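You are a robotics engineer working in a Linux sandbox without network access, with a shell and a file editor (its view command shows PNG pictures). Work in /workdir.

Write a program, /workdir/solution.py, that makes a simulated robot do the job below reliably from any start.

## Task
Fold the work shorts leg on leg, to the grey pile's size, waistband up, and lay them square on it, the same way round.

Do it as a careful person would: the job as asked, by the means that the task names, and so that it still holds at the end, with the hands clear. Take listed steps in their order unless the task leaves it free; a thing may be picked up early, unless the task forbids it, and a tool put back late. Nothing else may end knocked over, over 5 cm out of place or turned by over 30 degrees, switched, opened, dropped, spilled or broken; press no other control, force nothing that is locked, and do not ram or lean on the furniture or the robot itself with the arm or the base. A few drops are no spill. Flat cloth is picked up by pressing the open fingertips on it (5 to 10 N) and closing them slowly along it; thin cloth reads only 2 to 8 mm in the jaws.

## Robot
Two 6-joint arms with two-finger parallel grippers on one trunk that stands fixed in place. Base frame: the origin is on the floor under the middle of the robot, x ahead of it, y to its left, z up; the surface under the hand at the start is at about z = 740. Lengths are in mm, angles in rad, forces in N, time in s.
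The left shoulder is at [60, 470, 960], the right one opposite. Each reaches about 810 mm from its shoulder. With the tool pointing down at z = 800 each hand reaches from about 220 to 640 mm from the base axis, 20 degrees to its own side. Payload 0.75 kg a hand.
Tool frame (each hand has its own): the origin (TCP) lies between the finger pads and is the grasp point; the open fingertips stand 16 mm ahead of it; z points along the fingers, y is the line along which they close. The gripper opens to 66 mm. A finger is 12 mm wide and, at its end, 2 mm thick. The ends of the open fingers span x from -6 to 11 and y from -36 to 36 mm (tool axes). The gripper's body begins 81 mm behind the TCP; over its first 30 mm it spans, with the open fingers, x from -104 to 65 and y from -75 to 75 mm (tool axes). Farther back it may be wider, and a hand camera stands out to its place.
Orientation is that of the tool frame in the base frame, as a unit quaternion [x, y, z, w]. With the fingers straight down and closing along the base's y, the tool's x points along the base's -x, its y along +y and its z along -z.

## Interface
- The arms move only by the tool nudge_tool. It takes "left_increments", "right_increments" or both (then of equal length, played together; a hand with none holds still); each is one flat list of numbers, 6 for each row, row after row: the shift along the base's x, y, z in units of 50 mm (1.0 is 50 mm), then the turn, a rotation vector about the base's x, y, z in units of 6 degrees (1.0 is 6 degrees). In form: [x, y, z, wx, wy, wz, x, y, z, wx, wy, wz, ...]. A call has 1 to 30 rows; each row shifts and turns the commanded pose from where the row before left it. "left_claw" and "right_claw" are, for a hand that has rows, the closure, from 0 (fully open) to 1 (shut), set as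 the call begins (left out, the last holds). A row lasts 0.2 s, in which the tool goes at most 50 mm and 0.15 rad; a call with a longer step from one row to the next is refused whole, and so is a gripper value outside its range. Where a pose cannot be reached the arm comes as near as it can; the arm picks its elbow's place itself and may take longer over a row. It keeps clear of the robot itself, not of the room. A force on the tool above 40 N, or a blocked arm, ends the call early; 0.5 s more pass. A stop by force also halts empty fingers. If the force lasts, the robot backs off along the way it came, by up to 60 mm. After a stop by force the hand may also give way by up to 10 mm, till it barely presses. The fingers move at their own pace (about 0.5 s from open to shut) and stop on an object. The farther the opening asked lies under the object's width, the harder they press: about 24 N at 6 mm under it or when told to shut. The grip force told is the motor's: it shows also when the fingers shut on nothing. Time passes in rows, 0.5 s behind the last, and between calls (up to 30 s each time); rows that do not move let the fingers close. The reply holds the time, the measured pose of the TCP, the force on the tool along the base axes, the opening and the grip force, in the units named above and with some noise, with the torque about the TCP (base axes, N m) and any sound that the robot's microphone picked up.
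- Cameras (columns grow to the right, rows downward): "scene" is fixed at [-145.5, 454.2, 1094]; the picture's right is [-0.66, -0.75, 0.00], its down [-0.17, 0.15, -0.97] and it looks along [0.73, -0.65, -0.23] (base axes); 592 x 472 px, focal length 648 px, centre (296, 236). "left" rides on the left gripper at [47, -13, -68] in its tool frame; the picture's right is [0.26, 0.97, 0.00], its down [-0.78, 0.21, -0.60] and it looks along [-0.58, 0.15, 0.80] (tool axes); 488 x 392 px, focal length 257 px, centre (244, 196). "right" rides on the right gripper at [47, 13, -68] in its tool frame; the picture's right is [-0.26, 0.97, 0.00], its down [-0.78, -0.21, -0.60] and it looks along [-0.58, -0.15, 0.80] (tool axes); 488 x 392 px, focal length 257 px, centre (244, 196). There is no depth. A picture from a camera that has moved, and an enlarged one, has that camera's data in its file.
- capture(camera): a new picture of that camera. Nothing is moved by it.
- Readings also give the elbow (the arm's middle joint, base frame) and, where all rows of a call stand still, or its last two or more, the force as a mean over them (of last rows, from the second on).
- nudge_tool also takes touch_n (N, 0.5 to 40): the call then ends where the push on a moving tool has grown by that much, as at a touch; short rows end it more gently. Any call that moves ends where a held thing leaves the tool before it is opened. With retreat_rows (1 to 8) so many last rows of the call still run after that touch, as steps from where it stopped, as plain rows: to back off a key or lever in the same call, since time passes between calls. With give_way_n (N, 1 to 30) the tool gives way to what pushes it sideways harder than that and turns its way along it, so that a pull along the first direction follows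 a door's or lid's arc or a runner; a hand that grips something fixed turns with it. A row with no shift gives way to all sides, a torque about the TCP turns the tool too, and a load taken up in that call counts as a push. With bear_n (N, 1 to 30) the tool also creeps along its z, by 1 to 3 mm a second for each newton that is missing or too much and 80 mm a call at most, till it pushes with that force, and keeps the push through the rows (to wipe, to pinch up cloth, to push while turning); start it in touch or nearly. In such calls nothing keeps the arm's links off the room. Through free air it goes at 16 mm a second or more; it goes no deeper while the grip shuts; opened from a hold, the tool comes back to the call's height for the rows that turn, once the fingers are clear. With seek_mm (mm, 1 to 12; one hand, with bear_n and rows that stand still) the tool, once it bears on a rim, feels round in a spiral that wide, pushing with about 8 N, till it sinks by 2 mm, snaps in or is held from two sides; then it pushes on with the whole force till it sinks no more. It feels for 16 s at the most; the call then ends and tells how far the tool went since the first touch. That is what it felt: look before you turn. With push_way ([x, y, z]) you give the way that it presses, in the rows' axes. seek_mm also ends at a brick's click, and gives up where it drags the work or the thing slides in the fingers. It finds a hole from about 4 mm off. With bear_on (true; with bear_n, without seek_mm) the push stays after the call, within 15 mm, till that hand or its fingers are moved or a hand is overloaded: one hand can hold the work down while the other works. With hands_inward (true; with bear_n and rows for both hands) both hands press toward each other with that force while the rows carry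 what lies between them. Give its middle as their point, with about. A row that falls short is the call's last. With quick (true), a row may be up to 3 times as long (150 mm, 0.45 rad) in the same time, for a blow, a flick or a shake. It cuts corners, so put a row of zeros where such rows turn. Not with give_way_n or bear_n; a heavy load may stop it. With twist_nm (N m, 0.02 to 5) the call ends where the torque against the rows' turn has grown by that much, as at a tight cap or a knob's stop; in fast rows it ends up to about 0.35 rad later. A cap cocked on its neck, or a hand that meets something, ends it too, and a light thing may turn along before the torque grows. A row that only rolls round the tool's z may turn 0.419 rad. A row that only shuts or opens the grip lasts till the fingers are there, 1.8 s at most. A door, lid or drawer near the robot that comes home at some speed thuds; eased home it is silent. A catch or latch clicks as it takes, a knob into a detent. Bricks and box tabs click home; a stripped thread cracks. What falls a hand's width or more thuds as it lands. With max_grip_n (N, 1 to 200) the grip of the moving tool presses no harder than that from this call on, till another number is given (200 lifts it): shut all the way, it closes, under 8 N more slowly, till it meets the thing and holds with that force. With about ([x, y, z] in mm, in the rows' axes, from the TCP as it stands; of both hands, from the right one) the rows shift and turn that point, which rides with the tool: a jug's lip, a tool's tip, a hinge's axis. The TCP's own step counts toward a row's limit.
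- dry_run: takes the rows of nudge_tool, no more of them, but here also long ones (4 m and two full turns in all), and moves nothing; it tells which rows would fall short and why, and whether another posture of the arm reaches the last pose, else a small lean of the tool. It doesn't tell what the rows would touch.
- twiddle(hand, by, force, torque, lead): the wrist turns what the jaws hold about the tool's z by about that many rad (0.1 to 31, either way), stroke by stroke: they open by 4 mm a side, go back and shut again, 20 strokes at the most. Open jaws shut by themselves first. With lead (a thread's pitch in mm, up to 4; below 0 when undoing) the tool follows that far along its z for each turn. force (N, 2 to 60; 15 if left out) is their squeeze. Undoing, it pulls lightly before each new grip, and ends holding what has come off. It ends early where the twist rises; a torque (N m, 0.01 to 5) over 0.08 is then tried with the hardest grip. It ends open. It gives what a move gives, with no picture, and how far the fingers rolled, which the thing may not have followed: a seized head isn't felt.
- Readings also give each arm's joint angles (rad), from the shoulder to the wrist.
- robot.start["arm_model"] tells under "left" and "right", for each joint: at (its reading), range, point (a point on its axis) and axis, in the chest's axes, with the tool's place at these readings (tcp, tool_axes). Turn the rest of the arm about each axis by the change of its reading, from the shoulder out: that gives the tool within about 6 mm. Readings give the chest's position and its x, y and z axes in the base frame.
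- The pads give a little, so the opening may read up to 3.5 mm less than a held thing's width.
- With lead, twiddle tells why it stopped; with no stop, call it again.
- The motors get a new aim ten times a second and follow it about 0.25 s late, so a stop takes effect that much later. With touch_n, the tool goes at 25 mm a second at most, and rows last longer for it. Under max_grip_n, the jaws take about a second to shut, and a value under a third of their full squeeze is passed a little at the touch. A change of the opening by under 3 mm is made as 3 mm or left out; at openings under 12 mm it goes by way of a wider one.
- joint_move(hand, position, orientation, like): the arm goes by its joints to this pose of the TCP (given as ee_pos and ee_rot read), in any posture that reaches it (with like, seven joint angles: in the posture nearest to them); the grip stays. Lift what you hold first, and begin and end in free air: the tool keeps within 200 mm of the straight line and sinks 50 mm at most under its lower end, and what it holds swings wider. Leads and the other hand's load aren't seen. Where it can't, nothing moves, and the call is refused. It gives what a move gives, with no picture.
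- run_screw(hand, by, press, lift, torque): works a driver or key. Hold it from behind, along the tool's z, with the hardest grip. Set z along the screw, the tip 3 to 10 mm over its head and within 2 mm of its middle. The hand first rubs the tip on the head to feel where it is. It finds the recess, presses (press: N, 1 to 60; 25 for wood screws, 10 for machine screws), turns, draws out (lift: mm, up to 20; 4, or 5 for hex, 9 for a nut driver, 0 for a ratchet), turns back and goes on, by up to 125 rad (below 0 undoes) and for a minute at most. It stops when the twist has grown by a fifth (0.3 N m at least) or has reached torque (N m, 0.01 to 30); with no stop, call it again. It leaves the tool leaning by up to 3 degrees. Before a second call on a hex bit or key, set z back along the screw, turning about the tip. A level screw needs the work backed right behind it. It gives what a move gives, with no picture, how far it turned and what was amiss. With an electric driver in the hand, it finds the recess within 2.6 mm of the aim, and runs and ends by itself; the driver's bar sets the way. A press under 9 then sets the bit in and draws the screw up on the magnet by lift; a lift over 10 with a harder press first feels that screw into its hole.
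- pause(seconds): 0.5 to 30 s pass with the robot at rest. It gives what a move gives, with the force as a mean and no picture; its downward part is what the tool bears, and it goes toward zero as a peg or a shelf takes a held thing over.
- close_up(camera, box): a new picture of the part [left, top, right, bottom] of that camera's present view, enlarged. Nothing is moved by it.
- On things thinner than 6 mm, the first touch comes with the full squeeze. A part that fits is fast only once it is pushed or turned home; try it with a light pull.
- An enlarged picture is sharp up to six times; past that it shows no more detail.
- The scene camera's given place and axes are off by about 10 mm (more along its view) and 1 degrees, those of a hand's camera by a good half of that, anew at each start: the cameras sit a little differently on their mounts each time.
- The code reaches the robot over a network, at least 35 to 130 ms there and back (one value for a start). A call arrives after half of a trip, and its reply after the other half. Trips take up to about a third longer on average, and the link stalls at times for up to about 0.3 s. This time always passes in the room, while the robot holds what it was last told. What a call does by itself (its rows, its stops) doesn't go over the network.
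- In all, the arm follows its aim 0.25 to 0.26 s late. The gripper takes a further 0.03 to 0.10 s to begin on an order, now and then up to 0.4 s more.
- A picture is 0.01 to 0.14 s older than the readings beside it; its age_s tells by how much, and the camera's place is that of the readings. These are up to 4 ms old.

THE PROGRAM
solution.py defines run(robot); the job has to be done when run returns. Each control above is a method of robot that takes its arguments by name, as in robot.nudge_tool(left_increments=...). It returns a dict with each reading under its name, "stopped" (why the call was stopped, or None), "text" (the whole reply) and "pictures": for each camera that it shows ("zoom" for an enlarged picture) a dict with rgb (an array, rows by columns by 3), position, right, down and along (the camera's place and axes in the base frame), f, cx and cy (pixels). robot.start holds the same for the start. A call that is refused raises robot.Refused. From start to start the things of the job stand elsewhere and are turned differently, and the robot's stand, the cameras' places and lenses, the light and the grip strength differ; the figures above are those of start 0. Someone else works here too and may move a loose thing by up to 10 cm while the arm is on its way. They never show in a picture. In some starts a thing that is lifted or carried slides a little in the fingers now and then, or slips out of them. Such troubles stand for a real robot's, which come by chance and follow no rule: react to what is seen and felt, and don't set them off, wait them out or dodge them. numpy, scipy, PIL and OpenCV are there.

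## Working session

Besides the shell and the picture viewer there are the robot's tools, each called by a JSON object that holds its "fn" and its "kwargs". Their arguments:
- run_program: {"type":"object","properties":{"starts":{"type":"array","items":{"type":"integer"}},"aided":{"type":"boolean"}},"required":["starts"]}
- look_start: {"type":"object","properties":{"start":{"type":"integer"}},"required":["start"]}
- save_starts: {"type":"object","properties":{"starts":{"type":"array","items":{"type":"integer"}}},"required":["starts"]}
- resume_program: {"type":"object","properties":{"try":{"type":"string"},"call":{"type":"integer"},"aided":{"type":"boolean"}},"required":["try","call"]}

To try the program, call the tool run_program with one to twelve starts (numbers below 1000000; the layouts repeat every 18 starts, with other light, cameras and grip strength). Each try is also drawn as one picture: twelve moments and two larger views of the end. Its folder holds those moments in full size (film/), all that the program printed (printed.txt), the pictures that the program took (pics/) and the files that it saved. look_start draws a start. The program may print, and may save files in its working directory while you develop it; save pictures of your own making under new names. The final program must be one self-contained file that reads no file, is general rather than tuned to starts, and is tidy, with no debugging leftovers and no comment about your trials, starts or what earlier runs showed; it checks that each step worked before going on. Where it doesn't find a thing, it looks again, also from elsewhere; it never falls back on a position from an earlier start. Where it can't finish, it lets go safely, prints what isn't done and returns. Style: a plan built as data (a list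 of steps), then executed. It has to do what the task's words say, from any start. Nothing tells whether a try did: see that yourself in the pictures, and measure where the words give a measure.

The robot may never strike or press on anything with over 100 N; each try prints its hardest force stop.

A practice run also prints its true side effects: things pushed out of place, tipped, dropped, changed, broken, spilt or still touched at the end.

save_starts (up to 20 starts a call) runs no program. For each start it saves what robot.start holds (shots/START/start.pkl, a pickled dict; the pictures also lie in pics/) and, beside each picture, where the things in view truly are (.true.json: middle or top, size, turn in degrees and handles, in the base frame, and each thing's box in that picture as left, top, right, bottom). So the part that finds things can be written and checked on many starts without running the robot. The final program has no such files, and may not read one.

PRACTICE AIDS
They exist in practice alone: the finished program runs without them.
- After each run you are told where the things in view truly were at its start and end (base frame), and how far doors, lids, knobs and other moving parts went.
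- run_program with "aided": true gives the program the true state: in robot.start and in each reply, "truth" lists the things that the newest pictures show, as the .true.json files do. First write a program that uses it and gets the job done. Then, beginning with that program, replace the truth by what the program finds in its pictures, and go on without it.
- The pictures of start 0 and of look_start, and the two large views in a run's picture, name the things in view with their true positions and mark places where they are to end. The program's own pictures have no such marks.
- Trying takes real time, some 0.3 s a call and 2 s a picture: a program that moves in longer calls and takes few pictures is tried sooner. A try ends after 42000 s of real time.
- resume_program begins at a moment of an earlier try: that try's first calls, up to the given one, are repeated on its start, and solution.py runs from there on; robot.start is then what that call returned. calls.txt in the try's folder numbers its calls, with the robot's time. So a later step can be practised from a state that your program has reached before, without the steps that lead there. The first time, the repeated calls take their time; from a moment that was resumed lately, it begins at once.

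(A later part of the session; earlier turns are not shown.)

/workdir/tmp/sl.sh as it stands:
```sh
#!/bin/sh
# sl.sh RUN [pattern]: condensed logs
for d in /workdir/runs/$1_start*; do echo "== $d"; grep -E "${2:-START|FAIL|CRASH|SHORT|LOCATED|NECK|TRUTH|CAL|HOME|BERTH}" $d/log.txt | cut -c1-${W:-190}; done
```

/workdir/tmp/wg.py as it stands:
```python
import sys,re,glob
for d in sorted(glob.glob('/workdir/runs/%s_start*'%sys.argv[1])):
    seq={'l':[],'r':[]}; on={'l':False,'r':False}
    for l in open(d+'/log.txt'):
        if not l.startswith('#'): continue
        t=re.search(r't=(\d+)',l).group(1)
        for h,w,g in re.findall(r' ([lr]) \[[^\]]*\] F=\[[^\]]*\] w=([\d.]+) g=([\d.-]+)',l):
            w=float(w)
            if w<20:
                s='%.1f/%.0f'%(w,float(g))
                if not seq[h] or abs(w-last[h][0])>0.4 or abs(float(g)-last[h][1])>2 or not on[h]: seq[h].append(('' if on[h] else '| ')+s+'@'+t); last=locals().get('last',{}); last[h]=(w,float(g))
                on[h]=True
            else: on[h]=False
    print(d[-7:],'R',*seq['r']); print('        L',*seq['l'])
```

```bash
cd /workdir && sed -n 420,720p dev/sol.py
```

```text
    x = np.r_[np.zeros(26), np.median([[*frame.origin, frame.angle] for frame in frames], 0)]
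    for gate in (20, 20, 12, 8):
        matches = [OPEN_SHORTS.match(frame, *edge, gate) for frame, edge in zip(frames, edges)]
        x = least_squares(misfit, x, loss="soft_l1", args=(matches,), max_nfev=12).x
        errors, frame = unpack(x)
        edges = [view.edge(border, CLOTH, errors[view.hand]) for view, border in zip(views, borders)]
        frames = [frame] * len(views)
    return errors, frame, [OPEN_SHORTS.match(frame, *edge, 8)[1].mean() for edge in edges]


def waistband_middle(points, normals, hem):
    """The frame at the middle of the waistband's edge, pointing away from the lifted hem; None if unclear."""
    far = points[np.linalg.norm(points - hem[:2], axis=1) > 150]
    if len(far) < 100:
        return None
    frame = Frame(*hem[:2], bearing(far.mean(0) - hem[:2]))
    for _ in range(2):
        local, facing = frame.to_local(points), turned(normals, -frame.angle)
        band = local[(facing[:, 0] > 0.45) & (local[:, 0] > 100) & (local[:, 0] < 520) & (abs(local[:, 1]) < 260)]
        if len(band) < 80:
            return None
        labels = connected_components(np.linalg.norm(band[:, None] - band, axis=2) < 10)[1]
        band = band[labels == np.bincount(labels).argmax()]
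        band = band[np.argsort(band[:, 1])]
        if len(band) < 80:
            return None
        line = frame.to_base([band[0], *(part.mean(0) for part in np.array_split(band, 20)), band[-1]])
        run = np.r_[0, np.cumsum(np.linalg.norm(np.diff(line, axis=0), axis=1))]
        right, middle, left = np.transpose([np.interp(run[-1] / 2 + np.array([-90, 0, 90]), run, axis) for axis in line.T])
        frame = Frame(*hem[:2], bearing(left - right) - 90)
    return Frame(*middle, frame.angle) if abs(run[-1] - WAIST) < 30 else None


# ---------------------------------------------------------------- moving and looking

class Arms:
    """Moves the hands and takes pictures, allowing for the arms' errors."""

    def __init__(self, robot):
        self.robot, self.reply = robot, robot.start
        self.errors = {hand: np.zeros(13) for hand in HANDS}

    def read_pose(self, hand):
        rotation = Rotation.from_quat(self.reply[hand + "_ee_rot"])
        return np.array(self.reply[hand + "_ee_pos"], float), rotation

    def pose(self, hand):
        tcp, rotation = self.read_pose(hand)
        turn, shift = joint_shift(joint_axes(hand, read_joints(hand, self.reply)), self.errors[hand][:6])
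        return turn @ (tcp + rotation.apply(TIP)) + shift, Rotation.from_matrix(turn) * rotation

    def tip(self, hand):
        return self.pose(hand)[0]

    def width(self, hand):
        return self.reply[hand + "_width"]

    def pressing(self, hand):
        return self.reply[hand + "_wrist_force"][2] > 9

    def as_read(self, hand, tip, rotation):
        """The TCP and rotation that the arm reads when it truly has this pose."""
        axes = joint_axes(hand, solve_joints(hand, tip, rotation)[0])
        turn, shift = joint_shift(axes, -self.errors[hand][:6])
        return turn @ (tip - rotation.apply(TIP)) + shift, Rotation.from_matrix(turn) * rotation

    def play(self, rows, claw=None, **options):
        """Plays the rows of each hand; False if they were cut short."""
        for first in range(0, len(next(iter(rows.values()))), 30):
            call = {hand + "_increments": np.ravel(rows[hand][first:first + 30]).tolist() for hand in rows}
            if claw is not None:
                call.update({hand + "_claw": claw for hand in rows})
            self.reply = self.robot.nudge_tool(**call, **options)
            if self.reply["stopped"] or "out of reach" in self.reply["text"]:
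                return False
        return True

    def hold(self, hands, count, **options):
        return self.play({hand: np.zeros((count, 6)) for hand in hands}, **options)

    def move(self, stations, step=40, wait=0, **options):
        """Moves the hands together through stations, each of which gives a pose for every moving hand."""
        now = {hand: self.read_pose(hand) for hand in stations[0]}
        rows = {hand: [] for hand in now}
        for station in stations:
            goal = {hand: self.as_read(hand, *station[hand]) for hand in now}
            legs = {hand: (goal[hand][0] - now[hand][0], (goal[hand][1] * now[hand][1].inv()).as_rotvec())
                    for hand in now}
            count = 1 + int(max(max(np.linalg.norm(shift) / step, np.linalg.norm(turn) / 0.12)
                                for shift, turn in legs.values()))
            for hand, (shift, turn) in legs.items():
                rows[hand] += [np.r_[shift / 50, np.degrees(turn) / 6] / count] * count
            now = goal
        return self.play({hand: rows[hand] + [np.zeros(6)] * wait for hand in rows}, **options)

    def settle(self, station, tolerance=3.0):
        """Works off the sag and friction that keep the hands from their poses."""
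        for _ in range(4):
            off = {hand: pose for hand, pose in station.items()
                   if np.linalg.norm(pose[0] - self.tip(hand)) > tolerance
                   or np.degrees((pose[1] * self.pose(hand)[1].inv()).magnitude()) > 0.4 * tolerance}
            if not off or any(map(self.pressing, off)) or not self.move([off], step=20):
                return

    def swing(self, hand, tip, rotation):
        """Takes an empty hand to a pose by its joints."""
        tcp, read = self.as_read(hand, np.asarray(tip, float), rotation)
        q, side = solve_joints(hand, tcp + read.apply(TIP), read)[0], SIDE[hand]
        like = [side * q[0], q[1], 0, q[2], side * q[3], q[4], side * q[5]]
        self.reply = self.robot.joint_move(hand=hand, position=tcp.tolist(), orientation=read.as_quat().tolist(),
                                           like=[float(angle) for angle in like])

    def rest(self, hand):
        self.swing(hand, REST[hand], fingers_down(0))

    def snap(self, hand):
        reply = self.robot.capture(camera=hand)
        return View(hand, reply["pictures"][hand], {**self.reply, **reply})

    def edges(self, hand, shape):
        """The edges of the shape's colour in a new picture, as points and normals at the shape's height."""
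        view = self.snap(hand)
        return view.edge(view.border(shape), shape.z, self.errors[hand])

    def aim(self, hand, points, height=1140, elsewhere=False):
        """Takes the camera where the most of these bench points show past the fingers."""
        middle = (points.min(0) + points.max(0)) / 2
        offset, mount = camera_mount(hand)
        hidden, joints, here = finger_mask(hand), read_joints(hand, self.reply), self.tip(hand)
        toward, other = bearing(SHOULDER[hand][:2] - middle), self.pose(OTHER[hand])
        best = None
        places = [(0, 0), (60, 0), (120, 0), (200, 0), (130, -40), (130, 40), (220, -35), (220, 35)]
        for (back, aside), drop, spin in product(places, (0, 50), range(-180, 180, 15)):
            place = at_height(middle, height - drop) + back * heading(toward + aside)
            tip, rotation = camera_pose(hand, place, middle, spin)
            if not reachable(hand, tip, rotation) or tip[0] < 260 or hands_gap((tip, rotation), other) < 40:
                continue
            if elsewhere and np.linalg.norm(tip - here) < 50:
                continue
            rays = (np.c_[points, np.full(len(points), CLOTH)] - tip - rotation.apply(offset)) @ rotation.as_matrix() @ mount
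            u, v = (np.array([244, 196]) + 257 * rays[:, :2] / rays[:, 2:]).T.astype(int)
            shown = (abs(u - 244) < 225) & (abs(v - 196) < 178) & ~hidden[v.clip(0, 391), u.clip(0, 487)]
            score = shown.mean() - 0.0007 * back - 0.012 * abs(solve_joints(hand, tip, rotation)[0] - joints).sum()
            if best is None or score > best[0]:
                best = score, tip, rotation
        if best is None:
            raise Unfinished("the camera cannot be brought over the work")
        self.swing(hand, *best[1:])

    def locate(self, hand, shape, guess, views=2, spread=24):
        """Finds a shape near a guessed frame. Returns its frame and the edges seen."""
        points, normals, unseen = np.zeros((0, 2)), np.zeros((0, 2)), np.ones(len(shape.points), bool)
        for count in range(1, views + 3):
            outline = guess.to_base(shape.points)
            self.aim(hand, np.r_[outline[::20], outline[unseen][::2]], elsewhere=count > 1)
            seen = self.edges(hand, shape)
            points, normals = np.r_[points, seen[0]], np.r_[normals, seen[1]]
            frame, share = shape.fit(points, normals, guess.angle + np.arange(-spread, spread + 1, 3))
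            if share > 0.8 or share > 0.45 and count >= views:
                return frame, (points, normals)
            if share > 0.25:
                guess = frame
            if len(points):
                unseen = cKDTree(points).query(guess.to_base(shape.points))[0] > 15
        raise Unfinished(f"the {shape.colour} shorts cannot be made out")

    def lower(self, station, claw=0.0, clearance=12):
        """Brings the hands down to just over their poses; False if they meet something on the way."""
        near = {hand: (tip + [0, 0, clearance], rotation) for hand, (tip, rotation) in station.items()}
        for hand, (tip, rotation) in near.items():
            self.swing(hand, *stretched(hand, tip + [0, 0, 95], rotation))
        self.move([{hand: stretched(hand, tip + [0, 0, 35], rotation) for hand, (tip, rotation) in near.items()}],
                  claw=claw)
        self.move([near], step=20)
        self.settle(near)
        return all(self.tip(hand)[2] < near[hand][0][2] + 6 for hand in near)

    def pinch(self, hands, force):
        """Presses the fingertips on the cloth, closes them slowly along it and lifts it a little."""
        self.hold(hands, 13, bear_n=force, **PRESS_DOWN)
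        self.hold(hands, 4, bear_n=force, claw=1, max_grip_n=19, **PRESS_DOWN)
        self.tighten(hands)
        self.lift(hands, 45)
        self.tighten(hands)

    def tighten(self, hands):
        """Shuts the jaws anew, since their force fades as the cloth between them gives."""
        for limit in (18, 200):
            self.hold(hands, 1, claw=1, max_grip_n=limit)

    def shift(self, ways, step=20, **options):
        """Moves each hand through offsets from where it stands."""
        poses = {hand: self.pose(hand) for hand in ways}
        self.move([{hand: stretched(hand, poses[hand][0] + offset, poses[hand][1]) for hand, offset in zip(ways, offsets)}
                   for offsets in zip(*ways.values())], step=step, **options)

    def lift(self, hands, height):
        """Raises the hands; after pressing, the first move is partly spent on easing the press."""
        goal = {hand: stretched(hand, self.tip(hand) + [0, 0, height], self.pose(hand)[1]) for hand in hands}
        self.move([goal], step=20)
        if any(self.tip(hand)[2] < goal[hand][0][2] - 0.4 * height for hand in hands):
            self.move([goal], step=20)

    def slide(self, hand, path, force, away=0):
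        """Presses the open fingertips down, draws them along a path of poses and lifts them off."""
        self.hold([hand], 9, bear_n=force, **PRESS_DOWN)
        start = self.tip(hand)
        stations = [{hand: (at_height(tip, start[2]), rotation)} for tip, rotation in path]
        self.move(stations, step=12, wait=2, bear_n=force, **PRESS_DOWN)
        lag = at_height(path[-1][0] - self.tip(hand), 0)
        if np.linalg.norm(lag) > 6:
            self.move(stations[-1:], step=12, wait=2, bear_n=force, **PRESS_DOWN)
        slid, back = self.tip(hand) - start, -lag.clip(-25, 25) + away
        self.shift({hand: [back + [0, 0, 2 * force], back + [0, 0, 2 * force + 110]]}, step=25)
        return slid


def push_path(start, goal, count=8):
    """The frames of the pushed edge along which the pile, sliding square to it, gets from start to goal.

    Each comes with the offset along that edge at which the push has to act to turn the pile as needed.
    """
    chord = goal.origin - start.origin
    sign = int(np.sign(chord[1]))
    slant = PUSHED_EDGE[sign].slant
    first, last = (heading(frame.angle + slant + 90)[:2] * sign * np.linalg.norm(chord) for frame in (start, goal))
    square, cube = 3 * chord - 2 * first - last, first + last - 2 * chord
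    frames, offsets = [], []
    for s in np.linspace(0, 1, count + 1):
        speed, bend = first + 2 * square * s + 3 * cube * s * s, 2 * square + 6 * cube * s
        frames.append(Frame(*(start.origin + first * s + square * s * s + cube * s ** 3), bearing(speed * sign) - 90))
        offsets.append(sign * (speed[0] * bend[1] - speed[1] * bend[0]) / np.linalg.norm(speed) ** 3 * 140 ** 2)
    return frames, np.array(offsets)


def best_goal(pile, goals):
    """Of frames that each come with a cost, the one for which that and the strain of the push are least."""
    def cost(goal):
        strain = abs(push_path(pile, goal[0])[1]).max()
        return goal[1] + 0.5 * strain + max(0, strain - 40)
    return min(goals, key=cost)[0]


def berths(angle):
    """Places where the right hand can load the pile, each with a cost that grows with its turn from `angle`."""
    places = []
    for turn, shift in product(range(-18, 11, 2), range(-12, 25, 4)):
        x = Frame.through((-108, -87), (294 + shift, 0), turn).origin[0]
        ahead, aside = turned((140, -87), turn) + [x, 0] - SHOULDER[RIGHT][:2]
        y = np.sqrt(720 ** 2 - ahead ** 2) - aside
        if y > 132:
            places.append((Frame(x, y, turn), 1.5 * abs(shift) + abs(turn - angle)))
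    return places


def clearance(shorts, pile):
    """How far the pile stays from the halved shorts' seam."""
    return shorts.to_local(pile.to_base(PILE.points))[:, 1].min()


# ---------------------------------------------------------------- the job

HEM_FORCE, NECK_FORCE, FOLD_FORCE, TOW_FORCE = 18, 16, 18, 9
LAY_ANGLE, LAY_DRAG, PARK_ANGLE = 42.0, 55.0, 30.0
SEAM_DEPTH, EDGE_DEPTH = 36.0, 40.0
LAY_ROLL, LAY_HEIGHT = 18.0, 18.0
PICK_LEAN = 38
SEAM_AT, WAIST_AT = 153.0, 128.0
LAY_PATH = [(215, 20, 38), (152, 42, 44), (136, 4, 20), (80, 0, 5), (25, 0, 0)]


class Job:
    """The steps of the job, and what has been found out so far."""

    def __init__(self, robot):
        self.arms = Arms(robot)
        self.shorts = self.pile = self.home = self.berth = self.junction = self.grips = None

    def survey(self):
        """Looks at the open shorts from many sides, which gives their place and the arms' errors."""
        arms = self.arms
        for _ in range(3):
            views = []
            arms.rest(LEFT)
            for hand in (RIGHT, LEFT):
                for place, spot, spin in SURVEY_VIEWS[hand]:
                    poses = (camera_pose(hand, place, spot, spin + change) for change in sorted(range(-90, 91, 10), key=abs))
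                    arms.swing(hand, *next(pose for pose in poses if reachable(hand, *pose, 590)))
                    views.append(arms.snap(hand))
                if hand == RIGHT:
                    arms.rest(RIGHT)
            errors, self.shorts, agreement = calibrate(views)
            if min(agreement) > 0.4:
                arms.errors = errors
                return
        raise Unfinished("the open shorts were not found")

    def find_pile(self):
        """Finds the pile beside the shorts and chooses the berth where both hands can load it."""
        self.pile = self.arms.locate(LEFT, PILE, Frame(*self.shorts.to_base([210, 490]), 0))[0]
        self.home = self.pile
```

```bash
cd /workdir && sed -n 720,1010p dev/sol.py; cat dev/hooks.py
```

```text
        self.home = self.pile
        self.berth = best_goal(self.pile, berths(0))

    def close_legs(self):
        """Slides the left leg over until its inner edge meets the right leg's."""
        arms, shorts = self.arms, self.shorts
        rotation = fingers_down(shorts.angle, -10)
        start = shorts.at(45, 85)
        arms.lower({LEFT: (start, rotation)})
        slid = -arms.slide(LEFT, [(start - (LEG_GAP + 8) * shorts.left, rotation)], 7) @ shorts.left
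        arms.rest(LEFT)
        if slid < LEG_GAP - 8:
            raise Unfinished("the legs could not be brought together")
        self.junction = shorts.at(43, -slid / 2)

    def lift_hem(self):
        """Pinches both legs where they meet and lifts them, which draws the waistband within reach."""
        arms = self.arms
        rotation = fingers_down(self.shorts.angle, -18)
        arms.lower({RIGHT: (self.junction, rotation)})
        arms.pinch([RIGHT], HEM_FORCE)
        self.check_hold([RIGHT], "the hem")
        within_reach = SHOULDER[LEFT][0] + np.sqrt(690 ** 2 - (SHOULDER[LEFT][1] - self.shorts.origin[1]) ** 2)
        height = np.clip(980 + (555 - within_reach) / 1.17, 940, 1030)
        high = stretched(RIGHT, (235, max(self.junction[1], 20), height), leaned(fingers_down(0), 15, 90))
        arms.move([{RIGHT: (at_height(self.junction, 840), rotation)}, {RIGHT: high}], step=25)
        arms.settle({RIGHT: high}, 8)

    def check_hold(self, hands, what):
        if any(self.arms.width(hand) < 1.5 for hand in hands):
            raise Unfinished(f"{what} slipped out of the fingers")

    def find_waistband(self):
        arms = self.arms
        hem = arms.tip(RIGHT)
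        guess = Frame(hem[0] + 325, self.shorts.origin[1], 0)
        ends = [(x, y) for x in (-110, -60, -10) for y in (-220, -180, 180, 220)] + [(-30, 0), (30, 0)]
        for height in (1120, 1170, 1080, 1140):
            arms.aim(LEFT, guess.to_base(ends), height, elsewhere=True)
            for _ in range(3):
                neck = waistband_middle(*arms.edges(LEFT, OPEN_SHORTS), hem)
                if neck is None:
                    break
                excess = level_distance(neck.origin, SHOULDER[LEFT]) - 706
                if excess < 0 or arms.tip(RIGHT)[2] > 1060:
                    return neck
                arms.lift([RIGHT], min(excess + 20, 60))
        raise Unfinished("the waistband was not found")

    def pinch_waistband(self):
        """Pinches the front and the back of the waistband in their middle with the left hand."""
        arms = self.arms
        for claw, depth in ((0.25, 30), (0.0, 36), (0.0, 42)):
            neck = self.find_waistband()
            point = neck.at(-depth, 0)
            rotation = level_grip(LEFT, point, neck.angle, skews=range(0, -31, -5))
            if rotation is None:
                raise Unfinished("the waistband is out of reach")
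            arms.shift({RIGHT: [np.array([25, 0, -25])]})
            arms.lower({LEFT: (point, rotation)}, claw=claw)
            arms.pinch([LEFT], NECK_FORCE)
            self.check_hold([RIGHT], "the hem")
            if arms.width(LEFT) > 3.1:
                return
            arms.move([{LEFT: (point + [0, 0, 8], rotation)}], step=15)
            arms.hold([LEFT], 2, claw=0)
            arms.lift([LEFT], 100)
            arms.shift({RIGHT: [np.array([-25, 0, 25])]})
        raise Unfinished("the waistband could not be pinched")

    def lay_leg_on_leg(self):
        """Lets the halves hang back to back and lays them down sideways, outer edge first."""
        arms = self.arms
        pile = self.pile.to_base(PILE.points)
        for angle in LAY_ANGLE - np.arange(5):
            line = Frame(249, -22 + 0.3 * self.shorts.origin[1], angle + 7)
            if np.linalg.norm(pile - line.to_base([RIDGE, 0]), axis=1).min() > 55:
                break
        travel = heading(angle + 104)
        ends = {RIGHT: line.at(0, 0, BENCH), LEFT: line.at(RIDGE, 0, BENCH)}
        drop = {RIGHT: 238, LEFT: 180}

        def station(share, behind, above):
            tips = {hand: ends[hand] - travel * (drop[hand] * share + behind) + [0, 0, drop[hand] * share + above]
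                    for hand in HANDS}
            return {RIGHT: stretched(RIGHT, tips[RIGHT], fingers_down(line.angle, -15 * (1 - share))),
                    LEFT: stretched(LEFT, tips[LEFT], leaned(fingers_down(line.angle - 10), 30, bearing(-travel)))}

        neck, hanging = arms.tip(LEFT), station(1, LAY_DRAG, 70)
        raised = {LEFT: stretched(LEFT, at_height(neck, 980), fingers_down(8)),
                  RIGHT: stretched(RIGHT, (260, neck[1] - 170, 1045), fingers_down(20))}
        waist_high = {hand: stretched(hand, hanging[hand][0] + offset, hanging[hand][1])
                      for hand, offset in ((LEFT, [0, 0, 135] - 30 * line.ahead), (RIGHT, [0, 0, -20] - 20 * line.ahead))}
        arms.move([raised, waist_high], step=22, wait=3)
        arms.tighten(HANDS)
        arms.move([hanging], step=22)
        arms.settle(hanging, 8)
        arms.hold(HANDS, 4)
        self.check_hold(HANDS, "the shorts")
        arms.move([station(1, LAY_DRAG - 10, 25), station(0.88, 0, 5), station(0.45, 0, 10), station(0.1, 0, 16)], step=16)
        arms.move([station(0, 0, 14)], step=12)
        arms.hold(HANDS, 2, claw=0.6)
        arms.shift({RIGHT: [heading(angle + 62) * 28], LEFT: [travel * 22 + [0, 0, 26]]}, step=15)
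        arms.shift({RIGHT: [np.array([10, 10, 120])], LEFT: [np.array([0, 0, 100])]})
        arms.hold(HANDS, 1, claw=0)
        arms.rest(LEFT)
        self.shorts, _ = arms.locate(RIGHT, HALVED_SHORTS, Frame.through((40, -70), line.origin, angle))

    def make_room(self):
        """Slides the halved shorts sideways, by their outer edge, out of the pile's berth."""
        arms = self.arms
        places = (Frame.through((190, -243), SHOULDER[RIGHT] + 552 * heading(angle), PARK_ANGLE)
                  for angle in np.arange(36, 0, -0.5))
        place = next(place for place in places if clearance(place, self.berth) > 26)

        def turn_missed(contact):
            middle = (self.shorts.angle + place.angle) / 2
            way = turned(place.to_base(contact) - self.shorts.to_base(contact), -middle)
            arm = np.subtract(contact, (228, -142))
            turn = np.degrees((arm[0] * way[1] - arm[1] * way[0]) / (165 ** 2 + arm @ arm))
            return abs(self.shorts.angle + turn - place.angle)

        for _ in range(3):
            contact = min(((x, -215) for x in range(100, 301, 5)), key=turn_missed)
            start, end = self.shorts.at(*contact, CLOTH + 3), place.at(*contact, CLOTH + 3)
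            path = []
            for s in np.linspace(0, 1, 4):
                point, yaw = start + (end - start) * s, self.shorts.angle + (place.angle - self.shorts.angle) * s
                path.append((point, level_grip(RIGHT, point, yaw, range(10, 50, 2))))
            if any(rotation is None for _, rotation in path):
                break
            arms.lower({RIGHT: path[0]})
            arms.slide(RIGHT, path[1:], TOW_FORCE)
            self.shorts, _ = arms.locate(RIGHT, HALVED_SHORTS, place)
            if clearance(self.shorts, self.berth) > 8:
                return
        raise Unfinished("there is no room for the pile beside the shorts")

    def push(self, frames, offsets):
        """Pushes the pile through frames with the left hand's open fingertips, which glide on the bench."""
        arms = self.arms
        way = int(np.sign(frames[-1].origin[1] - frames[0].origin[1]))
        edge = PUSHED_EDGE[way]
        along = np.clip((offsets.min() + offsets.max()) / 2 - 5, edge.least, edge.most)

        def pose(frame, gap=0):
            tip = frame.at(along, -way * (edge.distance + gap), BENCH)
            rotations = [fingers_down(frame.angle + 90 * way, lean) for lean in range(20, -21, -2)]
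            return tip, next((r for r in rotations if reachable(LEFT, tip, r, 588)), rotations[-1])

        if arms.lower({LEFT: pose(frames[0], gap=22)}):
            arms.slide(LEFT, [pose(frame) for frame in frames], 2, frames[-1].left * -way * 15)
        else:
            arms.lift([LEFT], 100)

    def push_pile(self, goals, find):
        """Pushes the pile in stages toward the best of some goals, each of which has a cost, and looks after each."""
        way = np.sign(goals[0][0].origin[1] - self.pile.origin[1])
        for _ in range(5):
            goal = best_goal(self.pile, goals)
            distance = way * self.pile.to_local(goal.origin)[1]
            if distance < 16:
                break
            frames, offsets = push_path(self.pile, goal)
            count = 5 if distance > 220 or distance > 90 and np.ptp(offsets) > 56 else 9
            self.push(frames[:count], offsets[:count])
            self.pile = find(frames[count - 1])

    def fetch_pile(self):
        """Slides the pile to its berth."""
        arms, berth = self.arms, self.berth
        arms.rest(RIGHT)
        self.home = self.pile = arms.locate(LEFT, PILE, self.pile)[0]
        goals = [goal for goal in berths(berth.angle) if clearance(self.shorts, goal[0]) > 4]
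        self.push_pile(goals, lambda guess: arms.locate(LEFT, PILE, guess, views=1)[0])
        if np.linalg.norm(self.pile.origin - berth.origin) > 60:
            raise Unfinished("the pile did not reach the middle of the bench")

    def pinch_fold_line(self):
        """Pinches both plies at both ends of the second fold line."""
        arms = self.arms
        arms.rest(LEFT)
        shorts, (points, normals) = arms.locate(RIGHT, HALVED_SHORTS, self.shorts)
        local, facing = shorts.to_local(points), turned(normals, -shorts.angle)

        def edge_at(axis, sign, low, high, nominal):
            chosen = (facing[:, axis] * sign > 0.7) & (local[:, 1 - axis] > low) & (local[:, 1 - axis] < high)
            chosen &= abs(local[:, axis] - nominal) < 45
            return np.median(local[chosen, axis]) if chosen.sum() > 8 else nominal

        fold = edge_at(0, 1, -150, -20, LENGTH) - FOLDED_LENGTH
        seam, outer = edge_at(1, 1, fold, fold + 90, 0), edge_at(1, -1, fold - 20, fold + 45, -283)
        self.shorts, self.grips = shorts, {LEFT: -SEAM_DEPTH, RIGHT: outer + EDGE_DEPTH - seam}
        station = {}
        for hand, leans in ((RIGHT, range(PICK_LEAN, 0, -2)), (LEFT, range(18, 50, 2))):
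            point = shorts.at(fold, seam + self.grips[hand], CLOTH + 4)
            station[hand] = point, level_grip(hand, point, shorts.angle + 90 * SIDE[hand], leans)
            if station[hand][1] is None:
                raise Unfinished("the fold line is out of reach")
        arms.lower(station)
        arms.pinch(HANDS, FOLD_FORCE)
        self.check_hold(HANDS, "the fold")

    def lay_on_pile(self):
        """Lifts the shorts by the fold line and drapes them on the pile, waistband first."""
        arms, pile = self.arms, self.pile
        drop = FOLDED_LENGTH - HALF_OPENING

        def station(frame, x, z, aside=0, roll=0, leans=(0, 24)):
            return {hand: carrying(hand, frame.at(x, SEAM_AT + self.grips[hand] - aside, z), frame.angle, lean, roll)
                    for hand, lean in zip(HANDS, leans)}

        def laying(height, behind=0, aside=0):
            return station(pile, WAIST_AT - drop + height + behind, PILE_TOP + LAY_HEIGHT + height, aside,
                           LAY_ROLL * (1 - height / drop))

        here = Frame.through((0, SEAM_AT + self.grips[LEFT]), arms.tip(LEFT), self.shorts.angle)
        hanging = laying(drop + 12, LAY_PATH[0][1] - 12, LAY_PATH[0][2])
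        arms.move([station(here, 0, z, leans=(18, 30)) for z in (900, PILE_TOP + drop + 45)], step=25)
        arms.tighten(HANDS)
        arms.move([hanging], step=20)
        arms.settle(hanging, 5)
        arms.hold(HANDS, 6)
        self.check_hold(HANDS, "the shorts")
        arms.move([laying(*waypoint) for waypoint in LAY_PATH], step=14)
        arms.move([laying(0)], step=10)
        arms.settle(laying(0), 5)
        arms.hold(HANDS, 2, claw=0.7)
        back = -pile.ahead * 28
        arms.shift({hand: [back + [0, 0, 8], back + [0, 0, 130]] for hand in HANDS}, step=14)
        arms.hold(HANDS, 1, claw=0)
        arms.rest(RIGHT)

    def return_pile(self):
        """Slides the loaded pile back to where it stood, but clear of the robot and of the bench's edge."""
        arms, home = self.arms, self.home
        shorts = arms.locate(LEFT, FOLDED_SHORTS, self.pile)[0]
        offset, twist = shorts.to_local(self.pile.origin), self.pile.angle - shorts.angle
        x, y = np.clip(362, home.origin[0], home.origin[0] + 20), home.origin[1] - 4

        def find(guess):
            seen = arms.locate(LEFT, FOLDED_SHORTS, guess, views=1)[0]
            return Frame(*seen.to_base(offset), seen.angle + twist)

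        self.push_pile([(Frame(x + dx, y, home.angle + turn), 1.5 * abs(dx) + 1.2 * abs(turn))
                        for dx in range(-24, 25, 4) for turn in range(-18, 19, 2)], find)
        if np.linalg.norm(self.pile.origin - home.origin) > 45:
            raise Unfinished("the pile is not back in its place")

    def withdraw(self):
        """Lets go of anything held and takes both hands clear."""
        arms = self.arms
        arms.hold(HANDS, 3, claw=0)
        for hand in HANDS:
            if arms.tip(hand)[2] < 860:
                arms.lift([hand], 110)
        for hand in HANDS:
            arms.rest(hand)


PLAN = [
    ("find the shorts", Job.survey),
    ("find the pile", Job.find_pile),
    ("bring the legs together", Job.close_legs),
    ("lift the hem", Job.lift_hem),
    ("take the waistband", Job.pinch_waistband),
    ("lay leg on leg", Job.lay_leg_on_leg),
    ("make room for the pile", Job.make_room),
    ("fetch the pile", Job.fetch_pile),
    ("take the second fold line", Job.pinch_fold_line),
    ("lay the shorts on the pile", Job.lay_on_pile),
    ("put the pile back", Job.return_pile),
]


def run(robot):
    job = Job(robot)
    for number, (_, step) in enumerate(PLAN):
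        try:
            step(job)
        except (Unfinished, robot.Refused) as trouble:
            print(f"Stopped: {trouble}. Not done:", "; ".join(name for name, _ in PLAN[number:]))
            break
    job.withdraw()


# ======== development hooks (not part of the final program)
import json, pickle, traceback
np.set_printoptions(precision=1, suppress=True, linewidth=200)
def log(*a):
    with open('log.txt','a') as f: print(*a,file=f)
Frame.__repr__=lambda s:'(%.0f,%.0f,%.1f)'%(*s.origin,s.angle)
LAYOUT={0:(378.1,176.9),1:(335.6,108.5),2:(335.4,109.5),3:(318.1,154.3),4:(423.7,249.8),5:(311.9,165.7),6:(387.7,316.0),7:(332.1,120.1),8:(330.4,123.2),9:(335.5,109.3),10:(326.3,134.6),11:(367.8,198.1),12:(328.8,127.9),13:(328.6,128.8),14:(327.8,129.8),15:(323.9,140.3),16:(273.6,91.3),17:(434.5,233.2)}
ZS={1:1007.5,2:1044.9,9:1016.3,12:1046.6,13:992.1,14:1009.7}
VARIANTS={}; STOP=None; RESUME=None; CUR={}
class Spy:
    def __init__(s,r): s.r=r; s.start=r.start; s.Refused=r.Refused; s.n=0; s.truth={}
    def call(s,name,**a):
        s.n+=1; r=getattr(s.r,name)(**a)
        for t in r.get('truth') or []: s.truth[t['name']+('L' if t['name']=='folded shorts' and t['centre'][2]<755 else '')]=t
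        if name=='capture':
            with open('caps.jsonl','a') as f: f.write(json.dumps({'n':s.n,'cam':a['camera'],'step':CUR.get('step'),'errors':CUR['job'].arms.errors,**{k:v for k,v in {**CUR['job'].arms.reply,**r}.items() if k not in('pictures','text')}},default=lambda o:np.array(o).tolist())+'\n')
        if name in('nudge_tool','joint_move'):
            A=CUR['job'].arms; old=A.reply; A.reply=r; hs=[h for h in HANDS if h+'_increments' in a or a.get('hand')==h]
            tag=','.join('%s=%s'%(k,v) for k,v in a.items() if k in('bear_n','max_grip_n',hs[0]+'_claw'))
            log('#%d t=%.0f %s %s'%(s.n,r['time'],name[0],tag),*['%s %s F=%s w=%s g=%s'%(h[0],A.tip(h),np.array(r[h+'_wrist_force']).round(),r[h+'_width'],r[h+'_gripper_force']) for h in hs],r['stopped'] or '',*['SHORT '+l[:200] for l in r['text'].split('\n') if 'out of reach' in l]); A.reply=old
        return r
    def __getattr__(s,name): return lambda **a:s.call(name,**a)
def tell(tag=''):
    T=CUR['spy'].truth; t=T.get('work shorts')
    if t and tag!='low': log('   TRUTH',tag,np.array(t['own_corners']).astype(int).tolist(),'neck',t['neck'],'top',t['top_z'],'open',t['lies_open'],'piles',[(*T[k]['centre'][:2],T[k]['yaw']+90) for k in('folded shorts','folded shortsL') if k in T])
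    if t and 'folded shorts' in T and tag in('END','the shorts') and CUR['step'] not in('lay_leg_on_leg',):
        F=Frame(*T['folded shorts']['centre'][:2],T['folded shorts']['yaw']+90); f=lambda p:np.rint(F.to_local(np.array(p))).astype(int).tolist()
        log('   INPILE',tag,'corners',f(t['corners']),'own',f(t['own_corners']),'neck',f(t['neck']),'top',t['top_z'])
def spy_on(cls,name,show):
    f=getattr(cls,name)
    def g(*a,**k):
        r=f(*a,**k); show(r,*a,**k); return r
    setattr(cls,name,g)
spy_on(Arms,'locate',lambda r,s,h,sh,g,**k:(log('   LOCATED',sh.colour,r[0],'guess',g),tell()))
spy_on(Shape,'fit',lambda r,s,p,*a:CUR.get('step')!='survey' and log('   fit',s.colour,len(p),r[0],round(r[1],2)))
spy_on(Arms,'settle',lambda r,s,st,*a:log('   settled',*['%s want %s err %s %s'%(h[0],p[0],s.tip(h)-p[0],np.degrees((s.pose(h)[1]*p[1].inv()).as_rotvec())) for h,p in st.items()]))
spy_on(Job,'find_waistband',lambda r,s:(log('   NECK',r),tell()))
def held(r,s,*a):
    s.arms.robot.capture(camera='scene'); tell(a[1])
    if CUR['step']=='lay_on_pile': s.arms.snap(LEFT)
    if CUR['step']=='lay_leg_on_leg': probe(s,'hang')
def probe(job,tag):
    A=job.arms; A.snap(LEFT); t=CUR['spy'].truth.get('work shorts'); l,r=A.tip(LEFT),A.tip(RIGHT); a=bearing(l-r)
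    f=lambda p,o:[int(x) for x in (*turned((np.array(p)-o)[:2],-a),p[2]-o[2])]
    if t: log('   PROBE %-8s'%tag,'waist',*[f(p,l) for p in t['own_corners'][2:]],'neck',f(t['neck'],l),'hem',*[f(p,r) for p in t['own_corners'][:2]],'span',int(np.linalg.norm(l-r)),'w',A.width(LEFT),A.width(RIGHT))
def halved(r,s):
    t=CUR['spy'].truth.get('work shorts')
    if t: log('   HALVED',s.shorts,np.rint(s.shorts.to_local(np.array(t['own_corners']))).astype(int).tolist(),'neck',s.shorts.to_local(t['neck']).round(),'top',t['top_z'])
spy_on(Job,'lay_leg_on_leg',halved); spy_on(Job,'make_room',halved)
spy_on(Job,'check_hold',held)
spy_on(Arms,'lower',lambda r,s,st,**k:(log('   lowered',r),[s.snap(h) for h in st],tell('low')))
spy_on(Job,'lay_on_pile',lambda r,s:(s.arms.robot.capture(camera='scene'),tell('END')))
spy_on(Job,'push',lambda r,s,fr,of:log('   PUSH',fr[0],fr[-1],of.round()))
spy_on(Job,'survey',lambda r,s:log('   CAL',s.shorts,s.arms.errors))
spy_on(Job,'find_pile',lambda r,s:log('   BERTH',s.pile,s.berth))
def run(robot):
    spy=Spy(robot); job=Job(spy); CUR.update(spy=spy,job=job); first=0
    p=robot.start['left_ee_pos']; k=min(LAYOUT,key=lambda i:abs(np.array(LAYOUT[i])-p[:2]).sum()+abs(ZS.get(i,p[2])-p[2]))
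    if RESUME:
        import base64; first,k,st,job.arms.errors=pickle.loads(base64.b64decode(RESUME))
        job.__dict__.update({a:Frame(*b[1:]) if isinstance(b,tuple) and b[0]=='F' else b for a,b in st.items()})
    globals().update(VARIANTS.get(k,{})); log('START',k,VARIANTS.get(k))
    for i,(name,step) in list(enumerate(PLAN))[first:]:
        CUR['step']=step.__name__; log('STEP',i,step.__name__,'after call',spy.n)
        pickle.dump((i,k,{a:('F',*b.origin,b.angle) if isinstance(b,Frame) else b for a,b in job.__dict__.items() if a!='arms'},job.arms.errors),open('state%d.pkl'%i,'wb'))
        try: getattr(job,step.__name__)()
        except (Unfinished,robot.Refused) as e: log('FAIL',e); print('FAIL',name,e); break
        except Exception: log('CRASH',traceback.format_exc()); print('CRASH',name); break
        if step.__name__==STOP:
            if STOP=='lay_on_pile':
                A=job.arms; A.robot.capture(camera='scene')
                for pts in ([(139,-160),(-139,-160),(0,-190),(60,-160),(139,0),(-139,0)],[(139,160),(-139,160),(0,190),(139,0),(-139,0),(139,-40)]): A.aim(LEFT,job.pile.to_base(pts)); A.snap(LEFT)
                tell('END')
            return
    CUR['step']='withdraw'; job.withdraw(); spy.capture(camera='scene'); tell('END'); log('HOME',job.home,job.pile)
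```

```bash
cd /workdir && ls runs | grep 036; tmp/sl.sh 036 "INPILE|PROBE|HALVED|FAIL|SHORT|stopped"; python3 tmp/wg.py 036
```

```text
036_start36
036_start37
036_start38
036_start39
036_start40
036_start42
036_start43
036_start44
036_start48
036_start50
036_start52
036_start53
== /workdir/runs/036_start36
   PROBE hang     waist [-9, 10, -174] [-12, -38, -175] neck [26, 0, 7] hem [-76, -19, -247] [-90, 49, -240] span 400 w 4.8 3.7
   HALVED (182,7,42.9) [[-5, -311], [-9, -290], [464, -173], [468, -184]] neck [461.   4.] top 776.0
   HALVED (283,-117,27.6) [[-8, -314], [-12, -284], [454, -169], [459, -182]] neck [442.   7.] top 775.0
   INPILE the shorts corners [[127, -180], [164, -156], [183, 122], [113, 103]] own [[127, -180], [151, -157], [146, -57], [188, -72]] neck [183, 122] top 1062.0
   INPILE END corners [[-142, -130], [48, -152], [133, 136], [-140, 142]] own [[48, -152], [56, -138], [110, -53], [132, -56]] neck [133, 136] top 804.0
   INPILE END corners [[-141, -131], [48, -153], [131, 137], [-141, 141]] own [[48, -153], [56, -139], [111, -53], [133, -56]] neck [131, 137] top 804.0
== /workdir/runs/036_start37
   PROBE hang     waist [-4, 15, -175] [-11, -50, -174] neck [30, -5, 4] hem [-64, -44, -247] [-93, 0, -240] span 400 w 5.0 3.4
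   HALVED (188,-10,45.0) [[6, -303], [3, -303], [475, -176], [472, -191]] neck [472.  -1.] top 776.0
   HALVED (287,-99,25.5) [[0, -313], [-3, -270], [464, -167], [463, -185]] neck [447.   6.] top 775.0
   INPILE the shorts corners [[123, -193], [161, -168], [178, 117], [106, 86]] own [[123, -193], [161, -168], [135, -54], [181, -77]] neck [178, 117] top 1057.0
   INPILE END corners [[-127, -138], [43, -169], [143, 149], [-121, 150]] own [[43, -169], [69, -137], [143, -33], [140, -49]] neck [143, 144] top 799.0
   INPILE END corners [[-125, -140], [45, -169], [141, 151], [-123, 149]] own [[45, -169], [72, -135], [143, -31], [141, -47]] neck [141, 145] top 799.0
== /workdir/runs/036_start38
   PROBE hang     waist [2, 29, -179] [5, -39, -166] neck [42, 11, 4] hem [-72, -43, -242] [-88, 3, -239] span 398 w 4.7 3.4
#77 t=114 n left_claw=0.6 l [524.8 273.6 757.1] F=[-1.  0. -1.] w=26.7 g=0.0 r [239.7 -22.6 751.7] F=[-1. -2.  1.] w=26.5 g=0.0  SHORT left hand out of reach, approached as far as the arm ca
   HALVED (185,-6,43.2) [[10, -298], [6, -299], [474, -175], [478, -174]] neck [474.  11.] top 777.0
   HALVED (276,-85,25.6) [[11, -304], [6, -299], [466, -156], [470, -160]] neck [441.  29.] top 777.0
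   INPILE the shorts corners [[169, -151], [185, 119], [114, 94], [89, -183]] own [[89, -183], [121, -163], [145, -60], [193, -75]] neck [185, 119] top 1060.0
   INPILE END corners [[-137, -138], [70, -130], [114, 177], [-149, 144]] own [[11, -163], [74, -123], [131, -18], [135, -11]] neck [114, 177] top 815.0
   INPILE END corners [[-143, -134], [69, -130], [114, 176], [-148, 146]] own [[4, -160], [73, -123], [131, -19], [134, -11]] neck [114, 176] top 815.0
== /workdir/runs/036_start39
   PROBE hang     waist [-1, 24, -180] [-5, -57, -167] neck [36, -4, 9] hem [-87, -13, -241] [-71, 40, -245] span 403 w 5.1 3.4
   HALVED (194,-3,46.5) [[9, -309], [7, -278], [470, -188], [477, -186]] neck [476.   4.] top 771.0
   HALVED (288,-117,26.7) [[3, -307], [2, -273], [463, -177], [468, -178]] neck [448.  14.] top 771.0
#119 t=172 n bear_n=2 l [341.3 378.5 743.1] F=[-2.  1.  6.] w=65.9 g=0.0 stopped in row 21 (left hand): the force on the tool passed its limit at 46 N (the readings are from after the stop);
   INPILE the shorts corners [[114, -165], [164, -153], [200, 127], [105, 99]] own [[114, -165], [161, -144], [145, -42], [206, -69]] neck [200, 127] top 1059.0
   INPILE END corners [[-131, -115], [59, -154], [151, 151], [-119, 153]] own [[59, -154], [79, -117], [155, -21], [142, -45]] neck [149, 146] top 812.0
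   INPILE END corners [[-133, -113], [56, -154], [152, 150], [-117, 155]] own [[56, -154], [77, -119], [155, -23], [141, -47]] neck [150, 145] top 812.0
== /workdir/runs/036_start40
   PROBE hang     waist [-1, 21, -179] [-11, -25, -171] neck [32, 2, 15] hem [-90, -46, -235] [-89, 11, -238] span 400 w 5.1 3.3
   HALVED (184,7,44.7) [[0, -308], [14, -302], [474, -183], [470, -182]] neck [473.   8.] top 768.0
   HALVED (264,-61,26.9) [[-3, -273], [15, -283], [461, -171], [457, -171]] neck [436.  20.] top 772.0
   INPILE the shorts corners [[168, -159], [197, 128], [96, 84], [135, -168]] own [[135, -168], [165, -160], [148, -45], [189, -63]] neck [197, 128] top 1058.0
   INPILE END corners [[64, -151], [126, 170], [-136, 143], [-131, -120]] own [[64, -151], [59, -135], [152, -16], [138, -23]] neck [126, 170] top 798.0
   INPILE END corners [[-133, -119], [62, -152], [128, 169], [-134, 145]] own [[62, -152], [57, -135], [152, -18], [138, -25]] neck [128, 169] top 798.0
== /workdir/runs/036_start42
   PROBE hang     waist [35, -7, -175] [-22, -38, -168] neck [18, -2, 18] hem [-46, 44, -244] [160, 142, -304] span 401 w 4.5 3.8
   HALVED (197,23,42.8) [[-4, -297], [220, -112], [514, -154], [460, -171]] neck [454.  23.] top 770.0
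   HALVED (342,-253,52.4) [[-71, -137], [206, -74], [473, -204], [409, -208]] neck [465. -23.] top 770.0
FAIL the fold line is out of reach
   INPILE END corners [[-45, -521], [384, -181], [252, -58], [-127, -264]] own [[-45, -521], [105, -280], [384, -181], [342, -229]] neck [250, -60] top 770.0
== /workdir/runs/036_start43
   PROBE hang     waist [0, 27, -182] [-2, -46, -159] neck [31, 6, 1] hem [-59, -54, -243] [-84, -7, -242] span 400 w 4.9 3.4
   HALVED (188,-19,42.9) [[6, -304], [2, -299], [471, -188], [473, -174]] neck [468.  -0.] top 773.0
   HALVED (276,-90,25.7) [[2, -304], [-3, -298], [461, -178], [463, -166]] neck [442.  11.] top 772.0
   INPILE the shorts corners [[159, -169], [193, 108], [108, 87], [100, -170]] own [[100, -170], [135, -176], [156, -75], [192, -65]] neck [185, 113] top 1064.0
   INPILE END corners [[72, -145], [136, 158], [-136, 135], [-125, -128]] own [[41, -156], [77, -139], [144, -36], [142, -23]] neck [136, 158] top 804.0
   INPILE END corners [[-125, -128], [71, -145], [135, 160], [-136, 136]] own [[42, -154], [77, -137], [144, -34], [143, -21]] neck [135, 160] top 805.0
== /workdir/runs/036_start44
   PROBE hang     waist [-11, 13, -180] [-18, -38, -169] neck [28, -2, 11] hem [-86, -3, -227] [-36, 55, -252] span 402 w 4.8 5.1
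#77 t=114 n left_claw=0.6 l [517.3 282.5 761. ] F=[-2. -0.  0.] w=26.9 g=0.1 r [243.4 -20.4 752.8] F=[ 0. -2.  1.] w=26.2 g=0.1  SHORT left hand out of reach, approached as far as the arm ca
   HALVED (180,-3,44.4) [[-6, -293], [3, -257], [470, -186], [464, -188]] neck [467.  -2.] top 776.0
   HALVED (287,-125,27.3) [[-11, -289], [1, -245], [459, -176], [454, -181]] neck [443.  10.] top 774.0
#115 t=175 n bear_n=2 l [346.7 403.1 742.7] F=[ 1. -3.  3.] w=66.0 g=0.0 stopped in row 12 (left hand): the force on the tool passed its limit at 40 N (the readings are from after the stop);
   INPILE the shorts corners [[129, -134], [191, -112], [191, 118], [102, 110]] own [[140, -142], [167, -127], [153, -55], [197, -74]] neck [191, 118] top 1056.0
#151 t=227 n  l [ 512.1  251.9 1006.9] F=[-5.  1. -5.] w=6.5 g=32.9 r [538.1  79.2 906.7] F=[-2. -1.  0.] w=5.8 g=33.2 stopped in row 4 (right hand): the force on the tool passed its limit a
   INPILE END corners [[-134, -108], [71, -117], [149, 147], [-137, 149]] own [[73, -114], [75, -109], [143, -24], [132, -44]] neck [147, 144] top 801.0
   INPILE END corners [[-134, -106], [70, -117], [150, 147], [-136, 151]] own [[71, -114], [73, -109], [144, -24], [131, -45]] neck [149, 142] top 801.0
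== /workdir/runs/036_start48
   PROBE hang     waist [-4, 22, -178] [-6, -46, -169] neck [29, 5, 10] hem [-59, -42, -249] [-87, 0, -243] span 403 w 4.5 3.4
   HALVED (186,-23,44.8) [[6, -295], [1, -300], [475, -182], [473, -182]] neck [472.   9.] top 776.0
   HALVED (291,-100,23.2) [[6, -308], [-1, -274], [463, -161], [462, -162]] neck [437.  28.] top 775.0
   INPILE the shorts corners [[115, -178], [153, -167], [183, 136], [115, 93]] own [[115, -178], [144, -164], [148, -51], [207, -57]] neck [183, 136] top 1059.0
   INPILE END corners [[-120, -131], [78, -137], [136, 164], [-125, 147]] own [[48, -162], [83, -127], [150, -27], [142, -28]] neck [136, 164] top 807.0
   INPILE END corners [[-122, -131], [77, -138], [135, 164], [-126, 147]] own [[44, -162], [83, -128], [150, -27], [143, -28]] neck [135, 164] top 807.0
== /workdir/runs/036_start50
   PROBE hang     waist [-8, 5, -178] [-11, -34, -168] neck [30, 9, 14] hem [-53, -47, -239] [-78, -21, -244] span 403 w 4.8 6.2
#79 t=114 n left_claw=0.6 l [520.6 275.8 762.4] F=[-1.  1. -0.] w=26.7 g=0.1 r [257.8 -38.5 754.3] F=[-1. -2.  0.] w=26.6 g=0.1  SHORT left hand out of reach, approached as far as the arm ca
   HALVED (180,-11,43.3) [[0, -297], [2, -306], [477, -182], [473, -185]] neck [470.   9.] top 773.0
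   HALVED (285,-108,25.4) [[0, -302], [2, -310], [470, -167], [466, -171]] neck [442.  23.] top 772.0
   INPILE the shorts corners [[102, -150], [160, -151], [179, 140], [95, 102]] own [[102, -150], [128, -148], [143, -45], [185, -54]] neck [179, 140] top 1063.0
   INPILE END corners [[-132, -123], [68, -125], [131, 173], [-142, 140]] own [[39, -142], [68, -125], [150, -21], [141, -23]] neck [131, 173] top 809.0
   INPILE END corners [[-133, -124], [66, -126], [131, 172], [-137, 146]] own [[38, -143], [66, -126], [150, -22], [141, -23]] neck [131, 172] top 809.0
== /workdir/runs/036_start52
FAIL it found no way there; nothing moved
   INPILE END corners [[6, -610], [45, -318], [-256, -293], [-268, -459]] own [[-270, -428], [-238, -388], [45, -318], [-78, -645]] neck [42, -517] top 848.0
== /workdir/runs/036_start53
   PROBE hang     waist [-2, 25, -172] [-3, -43, -166] neck [30, 10, 15] hem [-84, 4, -242] [-67, 47, -245] span 401 w 4.6 3.4
   HALVED (184,7,45.0) [[6, -297], [4, -299], [473, -177], [472, -180]] neck [469.  11.] top 774.0
   HALVED (283,-90,26.0) [[4, -298], [3, -284], [461, -163], [462, -167]] neck [438.  23.] top 774.0
   INPILE the shorts corners [[97, -177], [158, -161], [174, 117], [90, 76]] own [[97, -177], [135, -161], [140, -67], [183, -77]] neck [174, 117] top 1058.0
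   INPILE END corners [[-123, -134], [71, -142], [135, 156], [-130, 142]] own [[48, -161], [75, -133], [141, -37], [147, -37]] neck [135, 156] top 806.0
   INPILE END corners [[-124, -135], [70, -142], [135, 156], [-129, 142]] own [[47, -159], [74, -133], [141, -38], [147, -36]] neck [135, 156] top 807.0
start36 R | 4.1/16@58 3.7/26@60 4.1/16@64 3.7/26@65 4.1/16@96 3.7/26@98 | 8.9/15@204 8.1/26@206 7.0/26@207 7.4/17@209 7.0/26@210 7.4/16@215 7.0/26@216
        L | 5.5/16@82 5.2/26@84 4.8/26@85 5.2/17@88 4.8/26@89 5.2/16@96 4.8/26@98 | 7.8/16@204 7.0/26@206 7.0/17@209 6.7/26@210 7.0/17@215 6.7/26@216 19.6/0@232
start37 R | 4.7/18@57 3.4/26@60 3.7/17@62 3.4/27@64 3.7/16@93 3.4/27@94 | 7.8/18@197 6.5/14@200 5.9/27@204 6.2/17@209 5.9/27@210 19.8/0@232
        L | 6.8/18@80 6.5/16@94 5.9/12@96 5.0/27@97 | 7.4/17@197 6.5/27@199 6.8/17@203 6.2/27@204 6.8/17@209 6.2/27@210 | 19.2/0@235
start38 R | 3.7/21@60 3.5/34@62 3.7/18@65 3.4/33@66 3.7/18@98 3.4/33@100 | 7.7/17@211 6.7/13@215 6.4/18@217 5.8/33@219 6.3/18@223 5.8/33@224 19.9/0@240
        L | 5.4/20@85 5.0/34@86 5.3/18@90 4.9/33@91 5.1/18@98 4.7/33@100 | 9.4/17@211 7.7/29@214 7.3/28@215 19.4/0@240
start39 R | 3.4/24@60 | 11.7/17@202 6.1/24@206 5.4/24@226 19.8/1@235
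        L | 5.6/22@82 5.1/20@93 | 8.6/18@202 8.2/16@207 8.0/18@208
start40 R | 10.8/15@60 3.6/26@61 3.6/16@65 3.3/25@66 3.6/16@93 3.3/26@94 | 6.6/22@193 6.0/20@209
        L | 6.3/16@81 5.7/26@83 6.0/16@86 5.4/26@87 5.4/16@93 5.1/26@94 | 11.4/15@193 9.3/26@195 7.5/26@196 6.9/26@197 7.5/17@199 6.9/27@200 7.5/17@204 6.9/26@205 19.5/0@226
start42 R | 6.0/20@61 4.0/33@64 5.0/20@67 4.0/33@68 4.5/19@102 4.0/33@103
        L | 7.0/21@88 5.0/33@91 5.5/18@94 5.0/34@95 5.0/18@102 4.8/33@103
start43 R | 3.8/20@60 3.4/31@63 3.4/19@66 3.4/32@67 3.4/19@104 3.4/31@105 | 8.0/19@218 6.8/31@221 6.1/31@222 6.5/20@224 6.1/30@226 6.5/20@230 6.1/32@232 | 19.4/0@252
        L | 5.3/18@89 4.9/31@92 5.3/20@95 4.9/32@97 4.9/19@104 4.9/31@105 | 11.0/18@218 9.5/31@221 7.6/31@222 7.6/20@224 7.2/31@226 7.6/20@230 7.2/31@232 19.8/0@249 19.4/0@252
start44 R | 6.5/20@60 5.4/33@62 6.1/19@66 5.4/33@67 6.1/19@98 5.1/33@99 | 11.6/18@206 6.5/33@208 5.8/34@210 6.5/18@212 5.8/33@213 6.5/18@217 5.8/33@219 | 19.7/0@241
        L | 5.8/20@85 5.4/33@87 5.8/18@90 5.4/33@92 4.8/33@97 5.1/18@98 4.8/33@99 | 7.1/24@206 7.5/18@207 6.8/33@208 7.1/18@212 6.5/33@213 7.1/18@217 6.5/32@219 19.7/0@238
start48 R | 3.9/20@58 3.4/33@60 3.9/18@63 3.4/33@65 3.9/18@96 3.4/33@97 | 10.4/17@196 8.1/32@198 6.7/27@199 6.2/26@218 18.2/1@227
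        L | 5.3/20@82 5.0/33@84 5.0/17@87 4.8/33@88 5.0/18@96 4.5/33@97 | 7.3/22@196 6.7/21@200 19.9/0@227
start50 R | 12.3/16@61 9.9/31@64 7.8/24@65 6.9/21@70 6.2/20@97 | 6.7/18@210 6.1/31@212 6.2/20@216 5.8/31@217 6.1/20@221 5.6/31@222 19.5/0@245
        L | 5.4/20@85 5.1/31@87 5.3/20@90 5.0/31@91 5.1/20@98 4.8/31@99 | 8.2/20@210 7.7/19@213 7.0/17@226 | 19.4/0@248
start52 R | 10.9/18@59 3.5/33@61 3.8/18@64 3.5/33@66
        L
start53 R | 4.0/18@60 3.4/33@62 3.8/18@65 3.4/33@66 3.8/18@95 3.4/33@96 | 7.4/21@208 6.8/19@211 | 19.4/0@243
        L | 5.9/21@82 6.1/17@83 5.3/33@84 4.8/33@86 5.1/18@88 4.8/33@89 4.9/18@95 4.6/33@96 | 8.0/17@208 7.6/17@211 7.2/15@232 19.6/1@240
```

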